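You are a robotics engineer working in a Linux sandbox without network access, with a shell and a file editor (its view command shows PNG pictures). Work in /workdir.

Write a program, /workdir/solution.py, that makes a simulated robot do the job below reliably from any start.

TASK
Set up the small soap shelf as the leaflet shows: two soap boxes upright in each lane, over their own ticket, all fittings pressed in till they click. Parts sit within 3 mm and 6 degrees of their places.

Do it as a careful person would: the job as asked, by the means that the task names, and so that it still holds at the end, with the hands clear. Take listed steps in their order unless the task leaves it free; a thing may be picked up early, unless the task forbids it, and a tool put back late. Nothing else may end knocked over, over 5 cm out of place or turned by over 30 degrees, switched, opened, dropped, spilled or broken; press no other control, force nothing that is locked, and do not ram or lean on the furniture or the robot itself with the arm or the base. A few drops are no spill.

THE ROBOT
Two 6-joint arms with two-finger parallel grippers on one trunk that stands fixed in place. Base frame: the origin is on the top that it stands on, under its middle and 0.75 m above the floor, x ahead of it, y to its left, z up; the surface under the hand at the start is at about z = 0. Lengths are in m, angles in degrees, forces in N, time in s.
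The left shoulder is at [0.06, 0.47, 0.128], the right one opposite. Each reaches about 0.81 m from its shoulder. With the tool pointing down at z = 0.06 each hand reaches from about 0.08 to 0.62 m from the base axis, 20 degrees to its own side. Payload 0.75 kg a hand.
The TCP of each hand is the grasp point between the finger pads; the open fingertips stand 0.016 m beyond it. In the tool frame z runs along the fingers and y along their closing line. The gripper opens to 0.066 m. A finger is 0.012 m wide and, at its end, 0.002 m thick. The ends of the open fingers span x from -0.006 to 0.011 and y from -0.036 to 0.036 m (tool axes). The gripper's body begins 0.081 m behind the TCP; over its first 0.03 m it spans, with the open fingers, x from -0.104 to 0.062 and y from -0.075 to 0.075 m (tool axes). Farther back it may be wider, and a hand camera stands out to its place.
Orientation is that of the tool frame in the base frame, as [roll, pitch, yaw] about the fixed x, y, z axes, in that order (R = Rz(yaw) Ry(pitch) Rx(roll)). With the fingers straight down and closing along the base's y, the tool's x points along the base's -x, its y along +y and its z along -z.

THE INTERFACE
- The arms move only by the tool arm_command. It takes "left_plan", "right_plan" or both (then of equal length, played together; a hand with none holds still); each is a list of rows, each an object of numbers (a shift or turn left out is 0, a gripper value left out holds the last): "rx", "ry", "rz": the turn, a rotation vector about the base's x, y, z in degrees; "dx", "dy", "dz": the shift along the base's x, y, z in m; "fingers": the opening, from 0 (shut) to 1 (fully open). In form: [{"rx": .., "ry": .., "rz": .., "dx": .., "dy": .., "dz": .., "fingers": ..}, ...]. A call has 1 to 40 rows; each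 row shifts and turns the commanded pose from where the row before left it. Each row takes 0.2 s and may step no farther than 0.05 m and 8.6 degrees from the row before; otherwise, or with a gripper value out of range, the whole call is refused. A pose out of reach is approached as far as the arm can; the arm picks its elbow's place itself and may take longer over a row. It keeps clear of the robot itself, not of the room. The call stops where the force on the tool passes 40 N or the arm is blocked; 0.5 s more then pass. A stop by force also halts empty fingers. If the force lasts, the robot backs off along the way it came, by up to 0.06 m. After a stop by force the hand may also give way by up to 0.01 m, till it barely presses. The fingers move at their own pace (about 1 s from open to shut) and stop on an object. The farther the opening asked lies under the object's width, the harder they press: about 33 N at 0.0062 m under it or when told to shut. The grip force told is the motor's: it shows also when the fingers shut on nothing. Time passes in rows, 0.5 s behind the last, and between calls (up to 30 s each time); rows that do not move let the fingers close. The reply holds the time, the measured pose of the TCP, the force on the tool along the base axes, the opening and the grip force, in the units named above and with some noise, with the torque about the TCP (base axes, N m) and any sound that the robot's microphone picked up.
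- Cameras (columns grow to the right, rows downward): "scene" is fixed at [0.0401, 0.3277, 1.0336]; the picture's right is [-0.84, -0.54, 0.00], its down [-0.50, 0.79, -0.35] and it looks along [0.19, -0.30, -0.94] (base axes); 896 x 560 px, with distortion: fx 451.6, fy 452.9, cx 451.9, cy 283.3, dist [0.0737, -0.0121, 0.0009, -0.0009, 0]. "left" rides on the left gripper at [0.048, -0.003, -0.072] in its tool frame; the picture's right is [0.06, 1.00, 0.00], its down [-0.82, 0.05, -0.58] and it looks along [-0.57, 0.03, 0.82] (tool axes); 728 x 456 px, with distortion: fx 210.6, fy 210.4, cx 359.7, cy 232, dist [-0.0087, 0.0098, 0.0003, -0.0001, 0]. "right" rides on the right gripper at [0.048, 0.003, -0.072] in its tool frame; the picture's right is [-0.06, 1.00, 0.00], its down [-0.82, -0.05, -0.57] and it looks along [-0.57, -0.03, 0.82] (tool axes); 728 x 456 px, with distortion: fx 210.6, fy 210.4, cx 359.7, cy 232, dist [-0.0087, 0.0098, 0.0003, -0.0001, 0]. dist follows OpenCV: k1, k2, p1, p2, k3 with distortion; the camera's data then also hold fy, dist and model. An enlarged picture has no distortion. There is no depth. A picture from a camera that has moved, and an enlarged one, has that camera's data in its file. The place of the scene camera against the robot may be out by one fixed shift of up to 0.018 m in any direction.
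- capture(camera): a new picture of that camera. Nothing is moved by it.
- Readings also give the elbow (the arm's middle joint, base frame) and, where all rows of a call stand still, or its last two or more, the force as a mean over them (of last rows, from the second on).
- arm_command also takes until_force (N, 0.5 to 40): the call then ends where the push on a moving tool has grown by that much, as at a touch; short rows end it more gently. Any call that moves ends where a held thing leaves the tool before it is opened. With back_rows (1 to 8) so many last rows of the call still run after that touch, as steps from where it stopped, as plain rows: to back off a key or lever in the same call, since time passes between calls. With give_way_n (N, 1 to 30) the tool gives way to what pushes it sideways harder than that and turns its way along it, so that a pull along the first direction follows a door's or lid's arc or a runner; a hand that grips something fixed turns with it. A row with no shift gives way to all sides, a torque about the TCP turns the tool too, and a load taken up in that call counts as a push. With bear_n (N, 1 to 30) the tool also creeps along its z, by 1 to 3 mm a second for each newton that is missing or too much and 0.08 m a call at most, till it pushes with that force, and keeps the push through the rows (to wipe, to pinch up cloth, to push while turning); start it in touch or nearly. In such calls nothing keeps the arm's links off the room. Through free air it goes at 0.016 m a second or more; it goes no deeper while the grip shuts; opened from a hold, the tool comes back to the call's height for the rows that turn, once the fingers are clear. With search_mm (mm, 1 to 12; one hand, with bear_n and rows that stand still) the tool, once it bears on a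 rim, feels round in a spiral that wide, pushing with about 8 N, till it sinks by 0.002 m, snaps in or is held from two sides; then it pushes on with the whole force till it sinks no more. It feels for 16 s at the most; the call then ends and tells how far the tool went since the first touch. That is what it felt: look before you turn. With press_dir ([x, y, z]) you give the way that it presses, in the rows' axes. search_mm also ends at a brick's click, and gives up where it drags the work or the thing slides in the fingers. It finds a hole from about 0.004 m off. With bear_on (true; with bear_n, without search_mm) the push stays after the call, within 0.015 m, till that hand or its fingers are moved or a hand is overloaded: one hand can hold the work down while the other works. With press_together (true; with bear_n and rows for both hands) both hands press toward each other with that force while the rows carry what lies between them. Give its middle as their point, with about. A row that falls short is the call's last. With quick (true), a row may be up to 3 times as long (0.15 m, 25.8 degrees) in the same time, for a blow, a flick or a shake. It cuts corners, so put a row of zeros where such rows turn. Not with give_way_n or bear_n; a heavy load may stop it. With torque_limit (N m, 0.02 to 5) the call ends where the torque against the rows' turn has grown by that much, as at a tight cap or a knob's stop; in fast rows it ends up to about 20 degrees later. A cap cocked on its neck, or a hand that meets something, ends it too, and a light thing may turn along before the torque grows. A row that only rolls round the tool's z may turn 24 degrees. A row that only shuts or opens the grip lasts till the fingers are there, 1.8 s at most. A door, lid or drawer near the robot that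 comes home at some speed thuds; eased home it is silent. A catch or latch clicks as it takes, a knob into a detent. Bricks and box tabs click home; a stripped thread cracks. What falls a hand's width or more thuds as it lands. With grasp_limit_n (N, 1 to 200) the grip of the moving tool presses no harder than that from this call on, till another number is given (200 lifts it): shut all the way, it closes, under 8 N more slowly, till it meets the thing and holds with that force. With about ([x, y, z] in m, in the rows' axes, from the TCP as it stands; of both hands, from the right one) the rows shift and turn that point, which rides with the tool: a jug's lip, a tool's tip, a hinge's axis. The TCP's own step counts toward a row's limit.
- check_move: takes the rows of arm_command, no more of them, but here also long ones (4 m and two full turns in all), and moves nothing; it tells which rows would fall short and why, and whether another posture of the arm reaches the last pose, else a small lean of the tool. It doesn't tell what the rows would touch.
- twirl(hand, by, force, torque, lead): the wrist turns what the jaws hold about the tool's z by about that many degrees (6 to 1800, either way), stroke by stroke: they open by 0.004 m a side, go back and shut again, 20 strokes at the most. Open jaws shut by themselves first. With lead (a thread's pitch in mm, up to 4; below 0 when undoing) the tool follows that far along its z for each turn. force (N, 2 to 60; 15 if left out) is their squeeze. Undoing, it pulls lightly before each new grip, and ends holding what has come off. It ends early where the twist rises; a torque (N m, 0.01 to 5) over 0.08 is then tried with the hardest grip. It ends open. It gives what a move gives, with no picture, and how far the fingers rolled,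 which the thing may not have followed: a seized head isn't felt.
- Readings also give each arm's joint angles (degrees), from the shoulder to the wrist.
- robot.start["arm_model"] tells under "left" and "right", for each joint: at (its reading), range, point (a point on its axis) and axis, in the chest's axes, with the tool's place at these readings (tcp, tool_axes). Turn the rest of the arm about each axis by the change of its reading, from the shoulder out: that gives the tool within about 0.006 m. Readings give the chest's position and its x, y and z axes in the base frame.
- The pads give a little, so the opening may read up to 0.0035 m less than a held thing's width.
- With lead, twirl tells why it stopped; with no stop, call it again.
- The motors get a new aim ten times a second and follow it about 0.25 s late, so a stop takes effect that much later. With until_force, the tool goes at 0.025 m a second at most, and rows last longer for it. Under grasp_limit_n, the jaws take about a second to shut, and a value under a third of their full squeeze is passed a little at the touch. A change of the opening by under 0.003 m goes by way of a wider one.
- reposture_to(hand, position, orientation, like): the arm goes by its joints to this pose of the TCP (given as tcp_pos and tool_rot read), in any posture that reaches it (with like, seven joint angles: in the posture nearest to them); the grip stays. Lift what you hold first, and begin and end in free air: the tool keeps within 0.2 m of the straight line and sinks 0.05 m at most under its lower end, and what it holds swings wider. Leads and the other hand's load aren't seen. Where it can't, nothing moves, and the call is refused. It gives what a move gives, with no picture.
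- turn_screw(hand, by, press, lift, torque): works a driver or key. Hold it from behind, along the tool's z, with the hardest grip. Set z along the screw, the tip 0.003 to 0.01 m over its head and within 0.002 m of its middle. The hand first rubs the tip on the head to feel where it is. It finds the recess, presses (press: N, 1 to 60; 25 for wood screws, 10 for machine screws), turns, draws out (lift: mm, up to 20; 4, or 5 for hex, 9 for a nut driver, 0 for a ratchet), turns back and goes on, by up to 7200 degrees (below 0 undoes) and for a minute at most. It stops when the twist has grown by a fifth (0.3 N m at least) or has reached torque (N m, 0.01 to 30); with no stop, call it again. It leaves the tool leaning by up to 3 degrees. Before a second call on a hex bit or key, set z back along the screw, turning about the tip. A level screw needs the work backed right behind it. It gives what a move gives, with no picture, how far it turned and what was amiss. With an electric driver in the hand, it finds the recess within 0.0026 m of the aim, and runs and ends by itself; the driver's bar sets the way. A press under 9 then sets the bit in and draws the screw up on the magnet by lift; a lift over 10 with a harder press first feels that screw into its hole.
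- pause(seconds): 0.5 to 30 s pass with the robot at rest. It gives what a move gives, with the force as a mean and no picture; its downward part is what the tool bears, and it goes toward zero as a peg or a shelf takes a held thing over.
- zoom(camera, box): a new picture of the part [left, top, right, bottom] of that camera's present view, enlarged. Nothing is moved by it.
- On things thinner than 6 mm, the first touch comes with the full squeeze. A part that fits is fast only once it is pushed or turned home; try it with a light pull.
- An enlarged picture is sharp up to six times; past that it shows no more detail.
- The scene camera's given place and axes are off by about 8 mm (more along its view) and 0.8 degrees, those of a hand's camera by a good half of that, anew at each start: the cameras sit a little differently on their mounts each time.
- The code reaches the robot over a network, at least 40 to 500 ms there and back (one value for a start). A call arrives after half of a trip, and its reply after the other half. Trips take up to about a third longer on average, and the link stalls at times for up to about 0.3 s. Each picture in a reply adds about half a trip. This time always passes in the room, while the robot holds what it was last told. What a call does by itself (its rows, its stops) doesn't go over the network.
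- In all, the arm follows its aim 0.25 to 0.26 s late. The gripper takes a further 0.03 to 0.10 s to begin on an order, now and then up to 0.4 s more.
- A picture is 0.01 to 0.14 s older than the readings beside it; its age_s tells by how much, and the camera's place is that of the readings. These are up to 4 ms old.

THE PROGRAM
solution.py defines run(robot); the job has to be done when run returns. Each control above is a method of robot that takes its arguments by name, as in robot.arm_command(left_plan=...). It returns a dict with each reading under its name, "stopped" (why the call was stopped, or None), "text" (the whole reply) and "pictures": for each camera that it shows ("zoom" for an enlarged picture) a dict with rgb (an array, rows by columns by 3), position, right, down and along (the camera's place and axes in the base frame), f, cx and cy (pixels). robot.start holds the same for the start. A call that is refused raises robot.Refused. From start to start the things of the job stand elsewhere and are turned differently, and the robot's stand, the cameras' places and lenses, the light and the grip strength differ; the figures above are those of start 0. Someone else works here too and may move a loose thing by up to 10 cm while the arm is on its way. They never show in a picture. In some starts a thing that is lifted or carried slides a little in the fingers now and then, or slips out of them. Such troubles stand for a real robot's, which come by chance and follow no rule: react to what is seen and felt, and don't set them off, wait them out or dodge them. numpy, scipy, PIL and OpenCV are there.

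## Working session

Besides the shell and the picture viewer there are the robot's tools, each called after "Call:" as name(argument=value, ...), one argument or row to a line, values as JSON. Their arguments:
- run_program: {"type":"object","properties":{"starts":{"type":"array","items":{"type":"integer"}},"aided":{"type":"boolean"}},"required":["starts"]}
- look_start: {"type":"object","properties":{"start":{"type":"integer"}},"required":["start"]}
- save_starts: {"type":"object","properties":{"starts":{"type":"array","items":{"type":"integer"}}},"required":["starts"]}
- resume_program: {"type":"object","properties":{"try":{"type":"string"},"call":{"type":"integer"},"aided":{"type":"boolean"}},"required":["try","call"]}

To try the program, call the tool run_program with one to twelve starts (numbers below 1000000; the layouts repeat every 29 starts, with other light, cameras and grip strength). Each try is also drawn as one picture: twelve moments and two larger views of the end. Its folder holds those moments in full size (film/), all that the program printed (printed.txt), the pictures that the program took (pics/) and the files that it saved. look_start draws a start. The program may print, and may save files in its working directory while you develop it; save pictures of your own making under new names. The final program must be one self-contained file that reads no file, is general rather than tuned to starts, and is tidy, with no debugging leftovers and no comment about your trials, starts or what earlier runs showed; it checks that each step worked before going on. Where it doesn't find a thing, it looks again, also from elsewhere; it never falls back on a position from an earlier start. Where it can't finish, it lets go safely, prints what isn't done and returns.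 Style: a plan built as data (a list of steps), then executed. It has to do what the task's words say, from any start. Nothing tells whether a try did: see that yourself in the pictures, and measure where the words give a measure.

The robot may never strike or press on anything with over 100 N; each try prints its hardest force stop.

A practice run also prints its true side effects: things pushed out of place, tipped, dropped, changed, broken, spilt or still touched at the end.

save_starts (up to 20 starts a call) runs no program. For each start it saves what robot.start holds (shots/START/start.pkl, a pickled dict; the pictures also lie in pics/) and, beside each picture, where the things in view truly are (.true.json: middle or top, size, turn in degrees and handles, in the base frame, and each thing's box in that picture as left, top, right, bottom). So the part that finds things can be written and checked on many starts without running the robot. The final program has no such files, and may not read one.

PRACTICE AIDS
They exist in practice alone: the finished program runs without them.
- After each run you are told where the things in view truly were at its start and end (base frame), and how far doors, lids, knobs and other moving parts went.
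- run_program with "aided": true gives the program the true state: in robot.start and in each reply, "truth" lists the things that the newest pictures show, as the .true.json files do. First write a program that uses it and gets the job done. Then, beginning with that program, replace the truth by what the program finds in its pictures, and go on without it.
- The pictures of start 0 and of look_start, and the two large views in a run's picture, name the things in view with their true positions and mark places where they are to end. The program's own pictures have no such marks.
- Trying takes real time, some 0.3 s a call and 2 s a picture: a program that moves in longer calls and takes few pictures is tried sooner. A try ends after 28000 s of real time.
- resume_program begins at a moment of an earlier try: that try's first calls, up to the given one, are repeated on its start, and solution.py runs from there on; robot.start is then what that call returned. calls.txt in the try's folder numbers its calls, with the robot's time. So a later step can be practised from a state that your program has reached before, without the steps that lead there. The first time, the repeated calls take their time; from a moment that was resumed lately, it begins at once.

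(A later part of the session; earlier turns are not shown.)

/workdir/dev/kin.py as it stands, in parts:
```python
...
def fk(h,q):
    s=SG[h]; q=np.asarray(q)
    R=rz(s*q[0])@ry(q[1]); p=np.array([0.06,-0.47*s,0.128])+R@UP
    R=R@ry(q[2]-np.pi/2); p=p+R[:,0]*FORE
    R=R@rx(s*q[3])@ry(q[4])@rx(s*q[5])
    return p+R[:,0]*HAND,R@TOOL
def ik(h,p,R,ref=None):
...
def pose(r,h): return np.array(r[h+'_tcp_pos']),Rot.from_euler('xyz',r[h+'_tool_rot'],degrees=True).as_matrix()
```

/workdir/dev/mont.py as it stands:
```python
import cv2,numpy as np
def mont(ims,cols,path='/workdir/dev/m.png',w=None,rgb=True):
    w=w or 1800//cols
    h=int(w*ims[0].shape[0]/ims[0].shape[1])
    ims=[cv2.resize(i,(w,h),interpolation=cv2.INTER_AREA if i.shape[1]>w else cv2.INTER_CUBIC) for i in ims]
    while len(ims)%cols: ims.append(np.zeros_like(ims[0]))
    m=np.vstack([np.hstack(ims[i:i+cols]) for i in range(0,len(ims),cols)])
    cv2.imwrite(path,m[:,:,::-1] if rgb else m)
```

Call:
run_program(
  starts=[10,11],
  aided=true,
)

```text
start 10: the program ran to its end; ended at 189 s after 178 calls; force stops 0; side effects: none; picture: runs/007_start10/film.png
truly, at the start (base frame, m): slotted shelf base middle [0.328, 0.0, 0.011], turned -90.0 degrees; lavender soap box middle [0.4, -0.404, 0.026], turned 19.0 degrees; lavender soap box middle [0.184, -0.111, 0.026], turned -160.0 degrees; olive soap box middle [0.276, -0.274, 0.026], turned 118.0 degrees; olive soap box middle [0.274, -0.426, 0.026], turned 62.0 degrees; orange soap box middle [0.074, -0.172, 0.026], turned 170.0 degrees; orange soap box middle [0.561, -0.3, 0.026], turned 84.0 degrees; lane divider middle [0.438, 0.502, 0.023], turned -38.0 degrees; lane divider middle [0.303, 0.232, 0.023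], turned 69.0 degrees; lane divider middle [0.561, 0.284, 0.023], turned -137.0 degrees; lane divider middle [0.202, 0.39, 0.023], turned -70.0 degrees; front fence middle [0.178, 0.031, 0.014], turned -71.0 degrees; back stop middle [0.582, 0.401, 0.028], turned 63.0 degrees; lavender price ticket middle [0.46, 0.266, 0.016], turned 126.0 degrees; front fence middle [0.315, 0.435, 0.014], turned -13.0 degrees; back stop middle [0.085, 0.09, 0.028], turned -94.0 degrees
truly, at the end (base frame, m): slotted shelf base middle [0.328, 0.0, 0.011], turned -90.0 degrees; lavender soap box middle [0.4, -0.404, 0.026], turned 19.0 degrees; lavender soap box middle [0.184, -0.111, 0.026], turned -160.0 degrees; olive soap box middle [0.276, -0.274, 0.026], turned 118.0 degrees; orange soap box middle [0.074, -0.172, 0.026], turned 170.0 degrees; orange soap box middle [0.561, -0.3, 0.026], turned 84.0 degrees; lane divider middle [0.438, 0.502, 0.023], turned -38.0 degrees; lane divider middle [0.303, 0.232, 0.023], turned 69.0 degrees; lane divider middle [0.561, 0.284, 0.023], turned -137.0 degrees; lane divider middle [0.202, 0.39, 0.023], turned -70.0 degrees; front fence middle [0.178, 0.031, 0.014], turned -71.0 degrees; back stop middle [0.582, 0.401, 0.028], turned 63.0 degrees; lavender price ticket middle [0.46, 0.266, 0.016], turned 126.0 degrees; front fence middle [0.315, 0.435, 0.014], turned -13.0 degrees; back stop middle [0.085, 0.09, 0.028], turned -94.0 degrees; olive price ticket middle [0.421, -0.208, 0.016], turned -46.0 degrees

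start 11: the program ran to its end; ended at 196 s after 178 calls; force stops 0; side effects: none; picture: runs/007_start11/film.png
truly, at the start (base frame, m): slotted shelf base middle [0.378, 0.05, 0.011], turned -90.0 degrees; lavender soap box middle [0.506, -0.371, 0.026], turned 176.0 degrees; lavender soap box middle [0.294, -0.18, 0.026], turned 110.0 degrees; olive soap box middle [0.4, -0.285, 0.026], turned -80.0 degrees; olive soap box middle [0.499, -0.166, 0.026], turned 67.0 degrees; orange soap box middle [0.167, -0.2, 0.026], turned -106.0 degrees; orange soap box middle [0.204, -0.059, 0.026], turned -101.0 degrees; lane divider middle [0.229, 0.254, 0.023], turned -95.0 degrees; lane divider middle [0.329, 0.297, 0.023], turned -83.0 degrees; lane divider middle [0.272, 0.399, 0.023], turned -114.0 degrees; lane divider middle [0.209, 0.166, 0.023], turned 87.0 degrees; front fence middle [0.666, 0.497, 0.014], turned 56.0 degrees; back stop middle [0.334, 0.533, 0.028], turned -23.0 degrees; lavender price ticket middle [0.464, 0.263, 0.016], turned 44.0 degrees; front fence middle [0.453, 0.341, 0.014], turned 70.0 degrees; back stop middle [0.22, 0.475, 0.028], turned 44.0 degrees
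truly, at the end (base frame, m): slotted shelf base middle [0.378, 0.05, 0.011], turned -90.0 degrees; lavender soap box middle [0.506, -0.371, 0.026], turned 176.0 degrees; lavender soap box middle [0.294, -0.18, 0.026], turned 110.0 degrees; olive soap box middle [0.4, -0.285, 0.026], turned -80.0 degrees; olive soap box middle [0.499, -0.166, 0.026], turned 67.0 degrees; orange soap box middle [0.167, -0.2, 0.026], turned -106.0 degrees; orange soap box middle [0.204, -0.059, 0.026], turned -101.0 degrees; lane divider middle [0.229, 0.254, 0.023], turned -95.0 degrees; lane divider middle [0.329, 0.297, 0.023], turned -83.0 degrees; lane divider middle [0.272, 0.399, 0.023], turned -114.0 degrees; lane divider middle [0.209, 0.166, 0.023], turned 87.0 degrees; front fence middle [0.666, 0.497, 0.014], turned 56.0 degrees; back stop middle [0.334, 0.533, 0.028], turned -23.0 degrees; lavender price ticket middle [0.464, 0.263, 0.016], turned 44.0 degrees; front fence middle [0.453, 0.341, 0.014], turned 70.0 degrees; back stop middle [0.22, 0.475, 0.028], turned 44.0 degrees
```

```bash
cd /workdir/dev; python3 - <<'E'
import pickle,numpy as np
from kin import *
np.set_printoptions(precision=2,suppress=True,linewidth=200)
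out,log,b,st=pickle.load(open('../runs/007_start10/cal.pkl','rb'))
for h,q0,q1,r in log[:86]:
    qm=ik(h,*pose(r,h))
    print(h[0],'mv',np.degrees(q1-q0).round(1),'lag',np.degrees(qm-q1),((fk(h,qm)[0]-fk(h,q1)[0])*1000).round(1))
E
```

```text
r mv [-29.1 -19.1  10.6  -0.2   7.9 -29.1] lag [-0.12  1.32 -1.29  0.49  0.39 -0.06] [5.3 2.1 0.3]
l mv [ -34.3    2.6    4.1   20.2    6.3 -212.7] lag [ 0.57  1.25 -3.61 -0.82  3.29  1.41] [ 0.3 -0.9  7.9]
l mv [10.6 -7.6 -8.8 -5.9 12.   5.1] lag [-0.01  4.37 -4.32  0.04  4.04  0.79] [  5.8  -1.5 -10.1]
l mv [ -3.3 -15.7  21.7  -7.9 -18.2   3.6] lag [ 0.62  3.28 -3.86 -0.48  3.97  0.28] [ 2.8 -3.9 -2.3]
l mv [  3.5  19.  -15.7  14.7  10.4  32.5] lag [-0.19  1.48 -2.89  0.02  3.46  0.79] [0.1 3.3 4. ]
l mv [ 37.7  -0.5   8.2 -34.2 -21.7  22.5] lag [-0.49  1.23 -3.84  1.15  4.24 -0.84] [-0.2  1.1  8.9]
l mv [4. 4. 4. 4. 4. 4.] lag [-0.46  0.54 -2.78  0.49  2.89 -0.85] [ 2.2 -0.5 10. ]
l mv [-4. -4. -4. -4. -4. -4.] lag [-0.12  3.39 -2.44  1.09  3.97 -0.62] [ -3.4   1.2 -16.3]
l mv [-4. -4. -4. -4. -4. -4.] lag [-0.06  3.92 -3.92  1.03  4.6  -0.95] [ -1.2  -3.2 -15.3]
l mv [4. 4. 4. 4. 4. 4.] lag [-0.43  0.74 -3.14  0.66  3.11 -1.13] [1.3 0.5 9.8]
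l mv [  7.8 -10.7   3.5  -6.5   9.4   3.6] lag [-0.6   3.48 -3.87  0.93  3.17 -1.2 ] [ 2.5 -5.9 -6.6]
l mv [-35.5  23.6 -24.5  42.4   8.   14.2] lag [-0.27  1.61 -3.    0.84  3.18  0.76] [-0.6  1.7  2.5]
l mv [-3.9  5.1 -6.5 -1.8 -9.4 19.2] lag [-0.34  2.03 -3.88  1.47  4.08  0.46] [-3.1  1.1  2.1]
l mv [ 19.9 -15.5  22.4 -17.2  -8.1  20.1] lag [-1.08  2.58 -2.04  1.76  2.08 -0.98] [  4.    0.  -11.4]
l mv [ 13.7 -14.8   6.7 -11.8   8.2  25. ] lag [-0.9   2.02 -1.9   1.57  1.16 -1.01] [ 3.1 -4.6 -5.7]
l mv [-20.2  -7.5  22.   23.  -21.1   9. ] lag [-0.36  1.23 -0.86  0.78  1.18 -0.66] [ 0.7 -1.2 -3.9]
l mv [ 11.2  19.2 -25.2  -8.6   4.2   2.3] lag [-0.86 -0.73  0.53  1.59  0.68 -1.  ] [-0.4  5.1  3.4]
l mv [ 6.3  9.8 -6.4 -4.5 -2.9 42.4] lag [-0.33 -1.29  1.75  0.45 -0.51 -0.53] [-0.4  5.3  2.3]
l mv [4. 4. 4. 4. 4. 4.] lag [-0.33 -1.36  0.83 -0.07 -0.89 -0.18] [3.3 0.7 8.1]
l mv [-4. -4. -4. -4. -4. -4.] lag [ 0.09  1.34  1.29  0.22 -0.38  0.16] [ -2.7   2.2 -20.3]
l mv [-4. -4. -4. -4. -4. -4.] lag [-0.08  1.58  1.17  0.75 -0.15 -0.11] [ -1.7  -0.4 -23.5]
l mv [4. 4. 4. 4. 4. 4.] lag [-0.39 -1.27  0.67  0.35 -0.8  -0.63] [2.3 1.3 8.9]
l mv [-25.9 -16.3  22.7  11.3  20.6   6.6] lag [ 0.03  0.99 -0.37 -0.13 -0.3  -0.33] [ 2.6 -1.9 -5.4]
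l mv [19.6 -6.1 -2.8 -0.4 -2.9 66. ] lag [ 0.37  1.69 -0.48 -1.05  1.15  0.55] [  0.9   0.4 -10. ]
l mv [-13.7  24.  -28.2  12.6   2.7   6. ] lag [ 0.46  0.08 -1.15 -1.41  1.27  1.01] [-0.8  1.7  3.2]
l mv [ 16.3 -13.5  25.7 -34.  -21.6  14.2] lag [ 0.2   1.89 -1.08 -0.84  1.42  0.14] [  1.4   0.1 -10.1]
l mv [ 10.4 -19.7  18.5  16.4  -4.    8. ] lag [ 0.6   1.86 -2.1  -2.16  2.1   1.57] [ 3.3 -2.4 -3.1]
l mv [  -4.    10.1  -26.3  -15.8   24.9 -154.5] lag [-0.49  0.09 -1.15  1.54  1.48 -0.53] [-2.4  1.4  4.5]
l mv [3. 0. 0. 0. 0. 0.] lag [-1.1   0.13 -1.28  1.6   1.42 -0.93] [1.9 2.6 4.9]
l mv [3. 0. 0. 0. 0. 0.] lag [-0.91  0.28 -1.55  1.54  1.75 -0.88] [0.8 2.1 5.2]
l mv [-0.5  0.   0.   0.   0.   0. ] lag [-0.41  0.37 -1.67  1.46  1.66 -0.78] [-2.2  0.2  5.2]
l mv [-0.5  0.   0.   0.   0.   0. ] lag [-0.4   0.35 -1.68  1.46  1.69 -0.78] [-2.3  0.3  5.4]
l mv [-0.5  0.   0.   0.   0.   0. ] lag [-0.48  0.4  -1.73  1.42  1.46 -0.84] [-1.3 -0.4  5.4]
l mv [-0.5  0.   0.   0.   0.   0. ] lag [-0.35  0.39 -1.7   1.29  1.51 -0.83] [-1.9 -0.4  5.3]
l mv [-1.  0.  0.  0.  0.  0.] lag [-0.37  0.4  -1.69  1.29  1.5  -0.85] [-1.7 -0.4  5.2]
l mv [-1.  0.  0.  0.  0.  0.] lag [-0.29  0.49 -1.71  1.17  1.49 -0.89] [-1.8 -0.8  4.7]
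l mv [-2.  0.  0.  0.  0.  0.] lag [-0.37  0.54 -1.56  1.22  1.52 -0.86] [-1.5 -0.4  3.5]
l mv [0. 3. 0. 0. 0. 0.] lag [-0.57 -0.29 -1.52  1.34  1.39 -0.85] [-0.9  1.3  9.5]
l mv [0. 3. 0. 0. 0. 0.] lag [-0.56 -0.3  -1.55  1.44  1.44 -0.84] [-1.1  0.8  9.7]
l mv [ 0.  -0.5  0.   0.   0.   0. ] lag [-0.56  0.29 -1.42  1.29  1.39 -0.85] [-0.4  0.2  4.6]
l mv [ 0.  -0.5  0.   0.   0.   0. ] lag [-0.58  0.77 -1.38  1.39  1.39 -0.86] [-0.2 -0.6  0.7]
l mv [ 0.  -0.5  0.   0.   0.   0. ] lag [-0.61  1.27 -1.39  1.39  1.4  -0.89] [ 0.3 -1.3 -3. ]
l mv [ 0.  -0.5  0.   0.   0.   0. ] lag [-0.62  1.81 -1.48  1.36  1.53 -0.92] [ 0.7 -2.1 -6.7]
l mv [ 0. -1.  0.  0.  0.  0.] lag [-0.61  1.78 -1.31  1.36  1.17 -0.87] [ 1.  -2.9 -7.2]
l mv [ 0. -1.  0.  0.  0.  0.] lag [-0.62  2.13 -1.32  1.35  1.41 -0.91] [ 1.  -2.9 -9.8]
l mv [ 0. -2.  0.  0.  0.  0.] lag [-0.65  2.13 -1.39  1.44  1.45 -0.93] [ 1.1 -3.3 -9.3]
l mv [0. 0. 3. 0. 0. 0.] lag [-0.66  1.94 -2.04  1.45  1.35 -0.93] [ 1.6 -4.7 -4.1]
l mv [0. 0. 3. 0. 0. 0.] lag [-0.66  1.85 -2.09  1.25  1.41 -0.95] [ 2.  -4.3 -3. ]
l mv [ 0.   0.  -0.5  0.   0.   0. ] lag [-0.63  1.85 -1.41  1.38  1.59 -0.92] [ 0.5 -2.1 -6.5]
l mv [ 0.   0.  -0.5  0.   0.   0. ] lag [-0.62  1.79 -0.87  1.3   1.49 -0.91] [ 0.2 -0.7 -8.8]
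l mv [ 0.   0.  -0.5  0.   0.   0. ] lag [-0.64  1.8  -0.79  1.3   1.47 -0.93] [ 0.3 -0.5 -9.5]
l mv [ 0.   0.  -0.5  0.   0.   0. ] lag [-0.64  1.77 -0.81  1.34  1.42 -0.93] [ 0.2 -0.8 -9.2]
l mv [ 0.  0. -1.  0.  0.  0.] lag [-0.61  1.77 -0.95  1.31  1.43 -0.91] [ 0.4 -1.2 -8.5]
l mv [ 0.  0. -1.  0.  0.  0.] lag [-0.63  1.72 -0.81  1.33  1.41 -0.92] [ 0.3 -0.9 -9.1]
l mv [ 0.  0. -2.  0.  0.  0.] lag [-0.66  1.71 -0.74  1.39  1.4  -0.94] [ 0.4 -0.9 -9.7]
l mv [0. 0. 0. 3. 0. 0.] lag [-0.64  1.72 -1.42  1.08  1.72 -0.78] [ 1.5 -1.2 -5.8]
l mv [0. 0. 0. 3. 0. 0.] lag [-0.7   1.7  -1.42  0.94  1.61 -0.87] [ 2.5 -1.3 -5.5]
l mv [ 0.   0.   0.  -0.5  0.   0. ] lag [-0.65  1.71 -1.46  1.44  1.65 -0.82] [ 0.6 -2.  -5.4]
l mv [ 0.   0.   0.  -0.5  0.   0. ] lag [-0.63  1.71 -1.51  1.2   1.63 -0.49] [ 1.3 -1.9 -5.1]
l mv [ 0.   0.   0.  -0.5  0.   0. ] lag [-0.66  1.66 -1.47  1.64  1.51 -0.63] [ 0.1 -2.5 -5. ]
l mv [ 0.   0.   0.  -0.5  0.   0. ] lag [-0.71  1.65 -1.46  1.73  1.52 -0.72] [ 0.1 -2.5 -5.1]
l mv [ 0.  0.  0. -1.  0.  0.] lag [-0.75  1.65 -1.52  1.72  1.42 -0.78] [ 0.6 -2.7 -4.8]
l mv [ 0.  0.  0. -1.  0.  0.] lag [-0.73  1.57 -1.42  1.62  1.24 -0.79] [ 0.9 -2.8 -4.8]
l mv [ 0.  0.  0. -2.  0.  0.] lag [-0.71  1.56 -1.43  1.39  1.36 -0.67] [ 1.3 -2.2 -4.8]
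l mv [0. 0. 0. 0. 3. 0.] lag [-0.68  1.59 -1.51  1.3   1.19 -0.71] [ 1.6 -3.  -4.3]
l mv [0. 0. 0. 0. 3. 0.] lag [-0.65  1.6  -1.58  1.29  1.16 -0.7 ] [ 1.4 -3.4 -3.8]
l mv [ 0.   0.   0.   0.  -0.5  0. ] lag [-0.67  1.59 -1.61  1.31  1.6  -0.72] [ 1.  -2.  -3.6]
l mv [ 0.   0.   0.   0.  -0.5  0. ] lag [-0.66  1.51 -1.54  1.26  1.89 -0.69] [ 0.5 -0.7 -3.4]
l mv [ 0.   0.   0.   0.  -0.5  0. ] lag [-0.7   1.56 -1.61  1.36  1.61 -0.72] [ 1.  -1.8 -3.4]
l mv [ 0.   0.   0.   0.  -0.5  0. ] lag [-0.64  1.55 -1.62  1.26  1.69 -0.64] [ 0.8 -1.6 -3.4]
l mv [ 0.  0.  0.  0. -1.  0.] lag [-0.68  1.44 -1.47  1.39  1.74 -0.65] [ 0.4 -0.9 -3.5]
l mv [ 0.  0.  0.  0. -1.  0.] lag [-0.67  1.51 -1.58  1.37  1.63 -0.71] [ 0.7 -1.7 -3.5]
l mv [ 0.  0.  0.  0. -2.  0.] lag [-0.65  1.38 -1.37  1.42  1.38 -0.72] [ 0.6 -1.8 -3.8]
l mv [0. 0. 0. 0. 0. 3.] lag [-0.69  1.39 -1.42  1.51  1.36 -1.22] [ 0.6 -2.  -3.6]
l mv [0. 0. 0. 0. 0. 3.] lag [-0.7   1.39 -1.45  1.53  1.38 -1.11] [ 0.6 -2.  -3.5]
l mv [ 0.   0.   0.   0.   0.  -0.5] lag [-0.69  1.33 -1.34  1.27  1.16 -0.8 ] [ 1.5 -2.  -3.5]
l mv [ 0.   0.   0.   0.   0.  -0.5] lag [-0.66  1.32 -1.31  1.18  1.19 -0.69] [ 1.5 -1.8 -3.5]
l mv [ 0.   0.   0.   0.   0.  -0.5] lag [-0.67  1.29 -1.3   1.21  1.16 -0.5 ] [ 1.5 -1.8 -3.4]
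l mv [ 0.   0.   0.   0.   0.  -0.5] lag [-0.67  1.31 -1.34  1.22  1.24 -0.41] [ 1.4 -1.7 -3.3]
l mv [ 0.  0.  0.  0.  0. -1.] lag [-0.69  1.28 -1.3   1.3   1.2  -0.52] [ 1.3 -1.7 -3.3]
l mv [ 0.  0.  0.  0.  0. -1.] lag [-0.67  1.25 -1.27  1.25  1.16 -0.41] [ 1.3 -1.7 -3.3]
l mv [ 0.  0.  0.  0.  0. -2.] lag [-0.64  1.37 -1.47  1.35  1.3  -0.5 ] [ 0.9 -2.2 -3.1]
l mv [0. 0. 0. 0. 0. 0.] lag [-0.65  1.25 -1.39  1.38  1.22 -0.6 ] [ 0.8 -2.  -2.7]
l mv [0. 0. 0. 0. 0. 0.] lag [-0.63  1.24 -1.42  1.38  1.26 -0.57] [ 0.6 -2.  -2.5]
l mv [0. 0. 0. 0. 0. 0.] lag [-0.62  1.22 -1.44  1.39  1.29 -0.67] [ 0.5 -1.9 -2.2]
l mv [-58.9 -25.3  28.8   8.1   2.3  24. ] lag [-0.37  1.19 -1.81  0.76  0.91 -0.97] [ 4.7 -1.7  3.7]
```

```bash
mkdir -p /workdir/src; cd /workdir/src; cat > a_geometry.py <<'E'
import itertools
from dataclasses import dataclass

import cv2
import numpy as np
from scipy.optimize import least_squares
from scipy.spatial import ConvexHull, cKDTree
from scipy.spatial.transform import Rotation

MM = 1e-3
DEG = np.pi / 180


# ---------------------------------------------------------------- poses (4 x 4 matrices)

def pose(position=(0, 0, 0), rotation=None):
    out = np.eye(4)
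    out[:3, 3] = position
    if rotation is not None:
        out[:3, :3] = rotation
    return out


def rot_x(a):
    return np.array([[1, 0, 0], [0, np.cos(a), -np.sin(a)], [0, np.sin(a), np.cos(a)]])


def rot_y(a):
    return np.array([[np.cos(a), 0, np.sin(a)], [0, 1, 0], [-np.sin(a), 0, np.cos(a)]])


def rot_z(a):
    return np.array([[np.cos(a), -np.sin(a), 0], [np.sin(a), np.cos(a), 0], [0, 0, 1]])


def flat(x, y, yaw=0.0, z=0.0):
    return pose((x, y, z), rot_z(yaw))


def inverse(p):
    return pose(-p[:3, :3].T @ p[:3, 3], p[:3, :3].T)


def apply(p, points):
    return np.asarray(points) @ p[:3, :3].T + p[:3, 3]


def from_twist(t):
    """The pose that shifts by t[:3] and turns by the rotation vector t[3:]."""
    return pose(t[:3], cv2.Rodrigues(np.array(t[3:], float))[0])


def to_twist(p):
    return np.r_[p[:3, 3], Rotation.from_matrix(p[:3, :3]).as_rotvec()]


def yaw_of(p):
    return np.arctan2(p[1, 0], p[0, 0])


def wrap(a):
    return (a + np.pi) % (2 * np.pi) - np.pi


def unit(v):
    return v / np.maximum(np.linalg.norm(v, axis=-1, keepdims=True), 1e-12)


def shifted(p, shift):
    return pose(p[:3, 3] + shift, p[:3, :3])


def raised(p, height):
    return shifted(p, (0, 0, height))


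def apart(a, b):
    """Distance and angle between two poses."""
    t = to_twist(inverse(a) @ b)
    return np.linalg.norm(t[:3]), np.linalg.norm(t[3:])


# ---------------------------------------------------------------- solids

class Solid:
    """The convex hull of some corners (mm), with edges rounded by a radius (mm)."""

    def __init__(self, corners, rounding=0.0):
        self.corners = np.array(corners, float) * MM
        self.rounding = rounding * MM
        hull = ConvexHull(self.corners)
        _, first, face = np.unique(np.round(hull.equations * [1, 1, 1, 100], 4) + 0.0, axis=0,
                                   return_index=True, return_inverse=True)
        face = face.ravel()
        self.normals, self.offsets = hull.equations[first, :3], hull.equations[first, 3]
        self.edges = []
        for i, others in enumerate(hull.neighbors):
            for k, j in enumerate(others):
                if j > i and face[i] != face[j]:
                    a, b = self.corners[np.delete(hull.simplices[i], k)]
                    self.edges.append((a, b, self.normals[face[i]], self.normals[face[j]]))

    def distance(self, points):
        """A lower bound of each point's distance from the solid; negative inside."""
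        return (points @ self.normals.T + self.offsets).max(-1)

    def entry(self, origin, rays, grow=0.0):
        """How far along each ray (in lengths of it) the solid begins; inf for a miss."""
        rate = rays @ self.normals.T
        rate = np.where(np.abs(rate) < 1e-12, 1e-12, rate)
        at = -(self.normals @ origin + self.offsets - grow) / rate
        enter = np.where(rate < 0, at, -np.inf).max(1)
        leave = np.where(rate > 0, at, np.inf).min(1)
        return np.where((enter < leave) & (leave > 0), enter, np.inf)


def block(xs, ys, zs, rounding=0.0):
    return Solid(list(itertools.product(xs, ys, zs)), rounding)


def prism(profile, span, axis, rounding=0.0):
    """A profile in the two other axes, drawn along one axis."""
    return Solid([np.insert(np.array(p, float), axis, s) for p in profile for s in span], rounding)


def arc(centre, radius, begin, end, count):
    a = np.linspace(begin, end, count) * DEG
    return [tuple(p) for p in np.c_[np.cos(a), np.sin(a)] * radius + centre]


def both(half):
    return -half, half


class Shape:
    """A rigid thing made of solids."""

    def __init__(self, solids, spacing=1.5 * MM):
        self.solids = solids
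        self.corners = np.vstack([s.corners for s in solids])
        self.middle = (self.corners.min(0) + self.corners.max(0)) / 2
        self.radius = np.linalg.norm(self.corners - self.middle, axis=1).max()
        samples = []
        for solid in solids:
            for a, b, na, nb in solid.edges:
                count = int(np.linalg.norm(b - a) / spacing + 0.5)
                for k in range(count):
                    samples.append(np.r_[a + (b - a) * (k + 0.5) / count, unit(b - a), na, nb,
                                         solid.rounding])
        self.samples = np.array(samples)

    def distance(self, points):
        return np.min([s.distance(points) for s in self.solids], axis=0)

    def entry(self, origin, rays, grow=0.0):
        return np.min([s.entry(origin, rays, grow) for s in self.solids], axis=0)

    def outline(self, eye, tops=False):
        """Points on the silhouette seen from eye, and the outward direction at each.

        With tops, the borders of the upward faces count too."""
        s = self.samples
        point, along, na, nb, rounding = s[:, :3], s[:, 3:6], s[:, 6:9], s[:, 9:12], s[:, 12:]
        sight = eye - point
        fa, fb = (na * sight).sum(1) > 0, (nb * sight).sum(1) > 0
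        out = unit(np.cross(along, sight))
        rim = fa != fb
        up_a, up_b = na[:, 2] > 0.6, nb[:, 2] > 0.6
        crease = tops & fa & fb & (up_a != up_b)
        away = np.where(rim[:, None], na + nb, np.where(up_a[:, None], nb - na, na - nb))
        out *= np.sign((out * away).sum(1))[:, None]
        towards = np.where(rim[:, None], out, unit(na + nb))
        point = point + rounding * (towards - (na + nb) / (1 + (na * nb).sum(1))[:, None])
        keep = rim | crease
        point, out, crease = point[keep], out[keep], crease[keep]
        lit = (tops & ((fa & up_a) | (fb & up_b)))[keep]
        beside = self.entry(eye, point + out * 0.9 * MM - eye)
        reach = np.linalg.norm(point - eye, axis=1)
        shown = (self.entry(eye, point - eye) > 1 - 2.5 * MM / reach)
        keep = shown & (np.isinf(beside) | crease | (lit & (beside > 1 + 3 * MM / reach)))
        return point[keep], out[keep]
E
cat > c_vision.py <<'E'
# ---------------------------------------------------------------- pictures

class View:
    """A picture without distortion, with the pose of the camera that took it."""

    def __init__(self, picture, balance=(1, 1, 1)):
        rgb = np.ascontiguousarray(picture["rgb"])
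        self.focal = np.array([picture["f"], picture.get("fy", picture["f"])], float)
        self.centre = np.array([picture["cx"], picture["cy"]], float) - 0.5
        if "dist" in picture:
            lens = np.c_[np.diag(np.r_[self.focal, 1])[:, :2], np.r_[self.centre, 1]]
            rgb = cv2.undistort(rgb, lens, np.array(picture["dist"], float))
        self.rgb = cv2.GaussianBlur(rgb.astype(np.float32), (0, 0), 0.6) * np.float32(balance)
        self.size = np.array(rgb.shape[1::-1])
        axes = np.array([picture[k] for k in ("right", "down", "along")], float).T
        self.pose = pose(picture["position"], Rotation.from_matrix(axes).as_matrix())
        self.blind = rgb.max(2) == 0
        self.maps = {}

    def pixels(self, points):
        """Where points given in the camera's frame show."""
        return points[..., :2] / np.maximum(points[..., 2:], 0.005) * self.focal + self.centre

    def project(self, points):
        return self.pixels(apply(inverse(self.pose), points))

    def rays(self, pixels):
        xy = (np.asarray(pixels, float) - self.centre) / self.focal
        return np.concatenate([xy, np.ones(xy.shape[:-1] + (1,))], -1) @ self.pose[:3, :3].T

    def ground(self, pixels, height=0.0):
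        """The points at some height that show at these pixels."""
        rays = self.rays(pixels)
        return self.pose[:3, 3] + rays * (height - self.pose[2, 3]) / np.minimum(rays[..., 2:], -0.02)

    def sees(self, pixels):
        inside = ((pixels > 2) & (pixels < self.size - 3)).all(-1)
        return inside & ~pick_pixels(self.blind, pixels)

    def paint(self, shape, placed, mask=None, scale=1.0):
        """The silhouette of a shape as a mask."""
        if mask is None:
            mask = np.zeros(np.int32(self.size[::-1] * scale), np.uint8)
        to_camera = inverse(self.pose) @ placed
        for solid in shape.solids:
            corners = apply(to_camera, solid.corners)
            if corners[:, 2].max() > 0.01:
                spots = np.clip((self.pixels(corners) + 0.5) * scale - 0.5, -2e4, 2e4)
                cv2.fillConvexPoly(mask, cv2.convexHull(np.int32(spots * 16)), 1, shift=4)
        return mask

    def map(self, colour):
        if colour not in self.maps:
            self.maps[colour] = likeness(self.rgb, colour)
        return self.maps[colour]


def pick_pixels(image, pixels):
    at = np.clip(np.rint(pixels), 0, np.array(image.shape[1::-1]) - 1).astype(int)
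    return image[at[..., 1], at[..., 0]]


def sample(image, pixels):
    return cv2.remap(image, pixels.astype(np.float32), None, cv2.INTER_LINEAR,
                     borderMode=cv2.BORDER_REPLICATE)


def likeness(rgb, colour):
    """A map that is about 1 on things of this colour and about 0 on what lies round them."""
    r, g, b = np.moveaxis(rgb, -1, 0)
    total = r + g + b + 15
    if colour == "bright":
        return np.log(total) * 1.2
    if colour == "green":
        return (2 * g - r - b) / total * 8
    if colour == "white":
        return np.log(total) * 1.5 - np.clip((2 * g - r - b) / total, 0.02, 0.2) * 6
    value = {"red": (r - 1.3 * np.maximum(g, b)) * 3,
             "blue": np.minimum(b - r, (b - g) * 2.5) * 7,
             "lavender": np.minimum(b - g, (r - g) * 2.5 + 0.03 * total) * 9,
             "orange": np.minimum(r - g, (g - b) * 1.5) * 7,
             "olive": np.minimum(g - b - 0.04 * total, (g - r) * 3 + 0.08 * total) * 9,
             "yellow": (np.minimum(g, r - 0.02 * total) - b - 0.1 * total) * 4}[colour] / total
    return np.clip(value, 0, 1)


# ---------------------------------------------------------------- fitting shapes to edges

@dataclass
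class Fit:
    pose: np.ndarray          # of the thing, in the frame of the view's pose
    support: float            # share of its visible outline that was found
    count: int                # outline points found
    weight: np.ndarray        # information about a twist in the thing's own frame


def outline_in(view, traces, placed, hiders):
    """The visible outline: points and outward directions in the thing's frame, and their colours."""
    eye = apply(inverse(placed), view.pose[:3, 3])
    found = [(point, out, np.full(len(point), colour)) for point, out, colour in traces(eye)]
    point, out, colour = (np.concatenate(column) for column in zip(*found))
    world = apply(placed, point)
    keep = view.sees(view.project(world))
    for shape, where in hiders:
        back = inverse(where)
        origin = apply(back, view.pose[:3, 3])
        rays = apply(back, world[keep]) - origin
        keep[keep] = shape.entry(origin, rays, 0.7 * MM) > 1 - 1.5 * MM / np.linalg.norm(rays, axis=1)
    return point[keep], out[keep], colour[keep]


def image_normals(view, to_camera, point, out):
    """Pixels of outline points, the edge's unit normal there and pixels per metre along it."""
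    at = apply(to_camera, point)
    plane = unit(np.cross(at, np.cross(out @ to_camera[:3, :3].T, at)))
    normal = unit(plane[:, :2] / view.focal)
    return view.pixels(at), normal, view.focal[0] / np.maximum(at[:, 2], 0.01)


def find_edges(view, pixels, normal, colours, reach):
    """How far along each normal the colour falls off, and whether it clearly does."""
    steps = np.arange(-reach - 2.5, reach + 2.6, 0.5)
    line = pixels[:, None] + normal[:, None] * steps[:, None]
    side = normal[:, None, ::-1] * [1, -1]
    fall = np.zeros((len(pixels), len(steps) - 4))
    for colour in set(colours):
        rows = colours == colour
        values = sum(sample(view.map(colour), line[rows] + k * side[rows]) for k in (-1, 0, 1)) / 3
        fall[rows] = values[:, :-4] - values[:, 4:]
    rgb = sum(sample(view.rgb, line + k * side) for k in (-1, 0, 1))
    contrast = np.linalg.norm(rgb[:, :-4] - rgb[:, 4:], axis=2)
    steps = steps[2:-2]
    peak = (fall >= np.roll(fall, 1, 1)) & (fall >= np.roll(fall, -1, 1)) & (np.abs(steps) <= reach)
    merit = peak * np.minimum(fall, 0.5) * (1 - 0.6 * (steps / (reach + 1.5)) ** 2)
    merit *= view.sees(line[:, 2:-2])
    best = merit.argmax(1)
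    rows = np.arange(len(best))
    clear = merit[rows, best] > 0.07
    near = np.abs(np.arange(len(steps)) - best[:, None]) <= 2
    best = np.clip((contrast * near * (fall > 0)).argmax(1), 1, len(steps) - 2)
    left, mid, right = (contrast[rows, best + k] for k in (-1, 0, 1))
    nudge = np.clip(0.5 * (left - right) / np.minimum(left - 2 * mid + right, -1e-6), -0.5, 0.5)
    return steps[best] + 0.5 * nudge, clear


def pixel_rates(view, to_camera, point, normal):
    """How far each point moves along its normal (pixels) for a twist in the thing's frame."""
    at = apply(to_camera, point)
    scaled = normal * view.focal / at[:, 2:]
    rate = np.c_[scaled, -(scaled * at[:, :2]).sum(1) / at[:, 2]] @ to_camera[:3, :3]
    return np.c_[rate, np.cross(point, rate)]


def spread(shift, turn, frame=None, about=(0, 0, 0)):
    """Information for these deviations along and about the axes of frame, turning about a point."""
    sigma = np.r_[np.broadcast_to(shift, 3), np.broadcast_to(turn, 3)]
    axes = np.eye(3) if frame is None else frame
    change = np.kron(np.eye(2), axes)
    change[:3, 3:] = axes @ np.cross(np.eye(3), about).T
    return change.T @ np.diag(sigma ** -2.0) @ change


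def fit_edges(view, traces, start, prior, hiders=(), reaches=(5, 3, 2, 1.2, 0.8), expected=None):
    """Refine a pose so that the outline meets the picture's edges; reaches are in mm."""
    placed, expected = start, start if expected is None else expected
    result = Fit(start, 0.0, 0, np.zeros((6, 6)))
    for reach in reaches:
        point, out, colours = outline_in(view, traces, placed, hiders)
        if len(point) < 12:
            return Fit(start, 0.0, 0, np.zeros((6, 6)))
        to_camera = inverse(view.pose) @ placed
        pixels, normal, scale = image_normals(view, to_camera, point, out)
        reach = float(np.ceil(np.clip(reach * MM * np.median(scale), 2, 40)))
        offset, clear = find_edges(view, pixels, normal, colours, reach)
        edge = pixels + normal * offset[:, None]
        for width in np.array([1.5, 1.0, 0.7, 0.6]) * reach + 0.3:
            to_camera = inverse(view.pose) @ placed
            error = ((edge - view.pixels(apply(to_camera, point))) * normal).sum(1)
            trust = clear * np.maximum(1 - (error / width) ** 2, 0) ** 2
            rates = pixel_rates(view, to_camera, point, normal)
            noise = 1.0 + 0.5 * reach
            weight = (rates.T * trust) @ rates / noise ** 2
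            pull = (rates.T * trust) @ error / noise ** 2 + prior @ to_twist(inverse(placed) @ expected)
            placed = placed @ from_twist(np.linalg.solve(weight + prior, pull))
        met = clear & (np.abs(error) < np.maximum(1.0, 0.4 * MM * scale))
        result = Fit(placed, met.mean(), int(met.sum()), weight)
    return result


def slide_to_edges(view, traces, start, hiders=(), reach=20 * MM, turn=6 * DEG, step=1.5 * MM):
    """The level shift and turn of a pose that best lays its outline on the picture's edges."""
    point, out, colours = outline_in(view, traces, start, hiders)
    if len(point) < 12:
        return start
    every = max(1, len(point) // 150)
    point, out, colours = point[::every], out[::every], colours[::every]
    _, normal, scale = image_normals(view, inverse(view.pose) @ start, point, out)
    probe = normal * np.maximum(1.5, 0.7 * step * scale)[:, None]
    world = apply(start, point)
    pivot = world.mean(0)
    arm = np.linalg.norm(world - pivot, axis=1).max()
    steps = np.arange(-round(reach / step), round(reach / step) + 1) * step
    shifts = np.array([(x, y, 0) for x in steps for y in steps if np.hypot(x, y) <= reach * 1.01])
    best = (-np.inf, start)
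    for angle in np.linspace(-turn, turn, 2 * int(np.ceil(turn * arm / step / 1.5)) + 1):
        turned = pose(pivot, rot_z(angle)) @ pose(-pivot)
        pixels = view.project(apply(turned, world)[None] + shifts[:, None])
        score = np.zeros(len(shifts))
        for colour in set(colours):
            at, d = pixels[:, colours == colour], probe[colours == colour]
            fall = sample(view.map(colour), at - d) - sample(view.map(colour), at + d)
            score += (np.clip(fall, -0.6, 0.6) * view.sees(at)).sum(1)
        k = score.argmax()
        if score[k] > best[0]:
            best = (score[k], pose(shifts[k]) @ turned @ start)
    return best[1]
E
cat > /workdir/dev/core.py <<'E'
import glob,pickle,sys
_src=''.join(open(f).read()+'\n\n' for f in sorted(glob.glob('/workdir/src/[a-z]_*.py')))
open('/tmp/_all.py','w').write(_src)
exec(compile(_src,'/tmp/_all.py','exec'))
np.set_printoptions(precision=2,suppress=True,linewidth=200)
def draw(view,traces,placed,hiders=(),img=None,col=(255,255,0),k=2,gain=1.3):
    if img is None:
        img=np.clip(view.rgb*gain,0,255).astype('u1'); img[view.blind]=img[view.blind]//2+np.uint8([40,0,0]); img=cv2.resize(img,None,fx=k,fy=k,interpolation=cv2.INTER_CUBIC)
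    p,o,c=outline_in(view,traces,placed,hiders)
    for u in view.project(apply(placed,p)):
        cv2.circle(img,tuple(np.int32(((u+.5)*k-.5)*16)),14,col,-1,cv2.LINE_AA,4)
    return img
E
cat > /workdir/dev/basefit.py <<'E'
from core import *
import kin
from mont import mont
BP=dict(floor=14.,cham=1.3,chd=2.,pitch=84.,dv=14.,dw=15.,dl=117.,sv=45.,sw=45.,sl=29.,fv=-36.,fw=53.,fl=15.,tv=-65.,tw=55.,tl=17.,gu=134.,gv=-64.,gw=21.,pu=152.,pv=82.)
def slots(P):
    S=[(k*P['pitch'],P['dv'],P['dw'],P['dl']) for k in(-1.5,-.5,.5,1.5)]
    for n in 'sft': S+=[(k*P['pitch'],P[n+'v'],P[n+'w'],P[n+'l']) for k in(-1,0,1)]
    return S+[(P['gu'],P['gv'],P['gw'],P['gw'])]
def base_traces(P,keep=None):
    def tr(eye):
        pts,outs=[],[]
        e=eye/MM
        for (u,v,w,l),(u0,v0,w0,l0) in zip(slots(P),slots(BP)):
            c=np.array([u,v]); h=np.array([w,l])/2; side={}
            for ax in(0,1):
                for sg in(-1,1):
                    cand=[(c[ax]+sg*h[ax],P['floor']),(c[ax]+sg*h[ax],21-P['chd']),(c[ax]+sg*(h[ax]+P['cham']),21)]
                    fl=[e[ax]+(a-e[ax])*(e[2]-P['floor'])/(e[2]-z) for a,z in cand]
                    i=np.argmin(np.array(fl)*sg); side[ax,sg]=(cand[i],fl[i])
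            for (ax,sg),((a,z),fl) in side.items():
                n=int((l0,w0)[ax]/3); lo,hi=side[1-ax,-1][1],side[1-ax,1][1]
                t=lo+1.5+(hi-lo-3)*(np.arange(n)+.5)/n
                t=e[1-ax]+(t-e[1-ax])*(e[2]-z)/(e[2]-P['floor'])
                p=np.zeros((n,3)); p[:,ax]=a; p[:,1-ax]=t; p[:,2]=z
                if side[ax,1][1]-side[ax,-1][1]<2 or hi-lo<4: p[:,2]=5000
                o=np.zeros(3); o[ax]=sg; al=np.zeros(3); al[1-ax]=1
                nn=unit(np.cross(al,e-p)); nn*=np.sign(nn@o)[:,None]
                pts.append(p*MM); outs.append(nn)
        return [(np.vstack(pts),np.vstack(outs),'bright')]
    return tr
def darkmask(v):
    g=v.rgb.sum(2); ref=np.median(g[:200])
    d=cv2.morphologyEx((g<ref*0.38).astype('u1'),cv2.MORPH_OPEN,np.ones((7,7)))
    n,l=cv2.connectedComponents(d); m=np.isin(l,[i for i in set(l[-5,:]) if i>0])
    v.blind|=cv2.dilate(m.astype('u1'),np.ones((13,13)))>0
    v.blind[260:]=True
if __name__=='__main__':
    res={}
    for s in (10,11):
        out,log,b,st=pickle.load(open(f'../runs/007_start{s}/cal.pkl','rb'))
        B=flat(*b['centre'][:2],b['yaw']*DEG); ims=[]; res[s]=[]
        for x in out:
            v=View(x['pic']); darkmask(v); tr=base_traces(BP)
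            T=slide_to_edges(v,tr,B,reach=36*MM,turn=8*DEG,step=3*MM)
            f=fit_edges(v,tr,T,spread(0.02,5*DEG),reaches=(8,6,4,3,2,1.2,.8,.8))
            cam=B@inverse(f.pose)@v.pose
            res[s].append((x,f,cam,v.pose,B))
            print(x['h'][0],round(f.support,2),f.count,(cam[:3,3]-v.pose[:3,3])*1000,to_twist(cam@inverse(v.pose))[3:]/DEG)
            ims.append(draw(v,tr,f.pose))
        mont(ims[::5][:9],3,f'm{s}.png')
    pickle.dump([(s,[(x,f.pose,f.support,cam,vp,B) for x,f,cam,vp,B in r]) for s,r in res.items()],open('basefit.pkl','wb'))
E
cd /workdir/dev; time python3 basefit.py | awk 'NR%3==1'
```

```text
l 0.88 671 [-1.36  0.72 -4.  ] [ 0.34 -2.01 -0.7 ]
l 0.95 649 [-4.9   0.35 -5.08] [-0.26 -1.63 -0.45]
l 0.89 632 [-5.24 -1.27 -4.3 ] [-0.83 -1.28 -1.32]
l 0.94 628 [-8.43 -4.54 -6.72] [-0.61 -1.45 -0.51]
l 0.87 656 [-8.71 -8.84 -4.43] [-0.79 -1.94 -0.68]
l 0.95 660 [ -8.17 -10.49  -6.76] [-1.31 -1.58 -1.06]
l 0.97 575 [-5.15 -9.45 -7.87] [-1.24 -2.19 -0.51]
l 0.93 551 [-2.86 -9.34 -4.57] [-1.44 -1.86 -0.73]
r 0.99 647 [-2.28 -3.77 -0.7 ] [-1.92 -3.7   1.96]
r 0.84 563 [-2.24 -2.38 -1.15] [-2.48 -3.21  1.87]
r 0.94 638 [-0.77 -0.22  0.93] [-2.39 -1.56  1.76]
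r 0.9 595 [1.49 3.75 0.43] [-3.   -2.34  3.13]
r 0.97 772 [ 2.32  5.29 -0.45] [-2.47 -2.98  1.62]
r 0.85 536 [ 5.92  3.7  -3.82] [-2.23 -1.21  1.88]
r 0.93 673 [ 3.16  1.95 -4.01] [-2.62 -2.64  2.17]
l 0.96 757 [ 4.15 -1.67  0.57] [0.48 0.35 0.44]
l 0.97 627 [ 3.36  3.55 -3.78] [-0.16  0.62  0.08]
l 0.92 564 [ 3.46  3.37 -2.25] [-0.19  0.55 -0.01]
l 0.97 634 [ 4.92  2.32 -0.03] [0.05 0.67 0.11]
l 0.99 749 [-2.99  5.17 -3.2 ] [-0.68 -0.69  0.15]
l 0.96 562 [-3.88  3.88 -3.89] [-0.52 -0.81  0.11]
l 0.99 653 [-7.71 -3.41 -5.07] [ 0.49 -1.61  0.24]
r 0.98 654 [-7.31  0.01 -3.17] [ 1.02 -1.43 -3.56]
r 0.97 712 [-9.07  0.62 -2.63] [ 1.49 -1.53 -3.17]
r 0.94 635 [-5.15  1.39 -1.14] [-0.99 -1.48 -3.87]
r 0.97 691 [-3.23  5.1  -0.61] [-2.41  0.05 -3.52]
r 0.98 433 [-6.97  5.89 -0.86] [-0.11 -1.25 -3.23]
r 0.94 652 [-1.3   6.79 -2.67] [ 1.13 -2.23 -3.14]
r 0.96 727 [-4.06  5.57 -2.21] [ 1.37 -1.65 -3.49]
r 0.94 575 [-1.13  3.73 -1.41] [-0.43 -0.22 -3.53]
real	0m17.279s
user	0m16.974s
sys	0m0.759s
```

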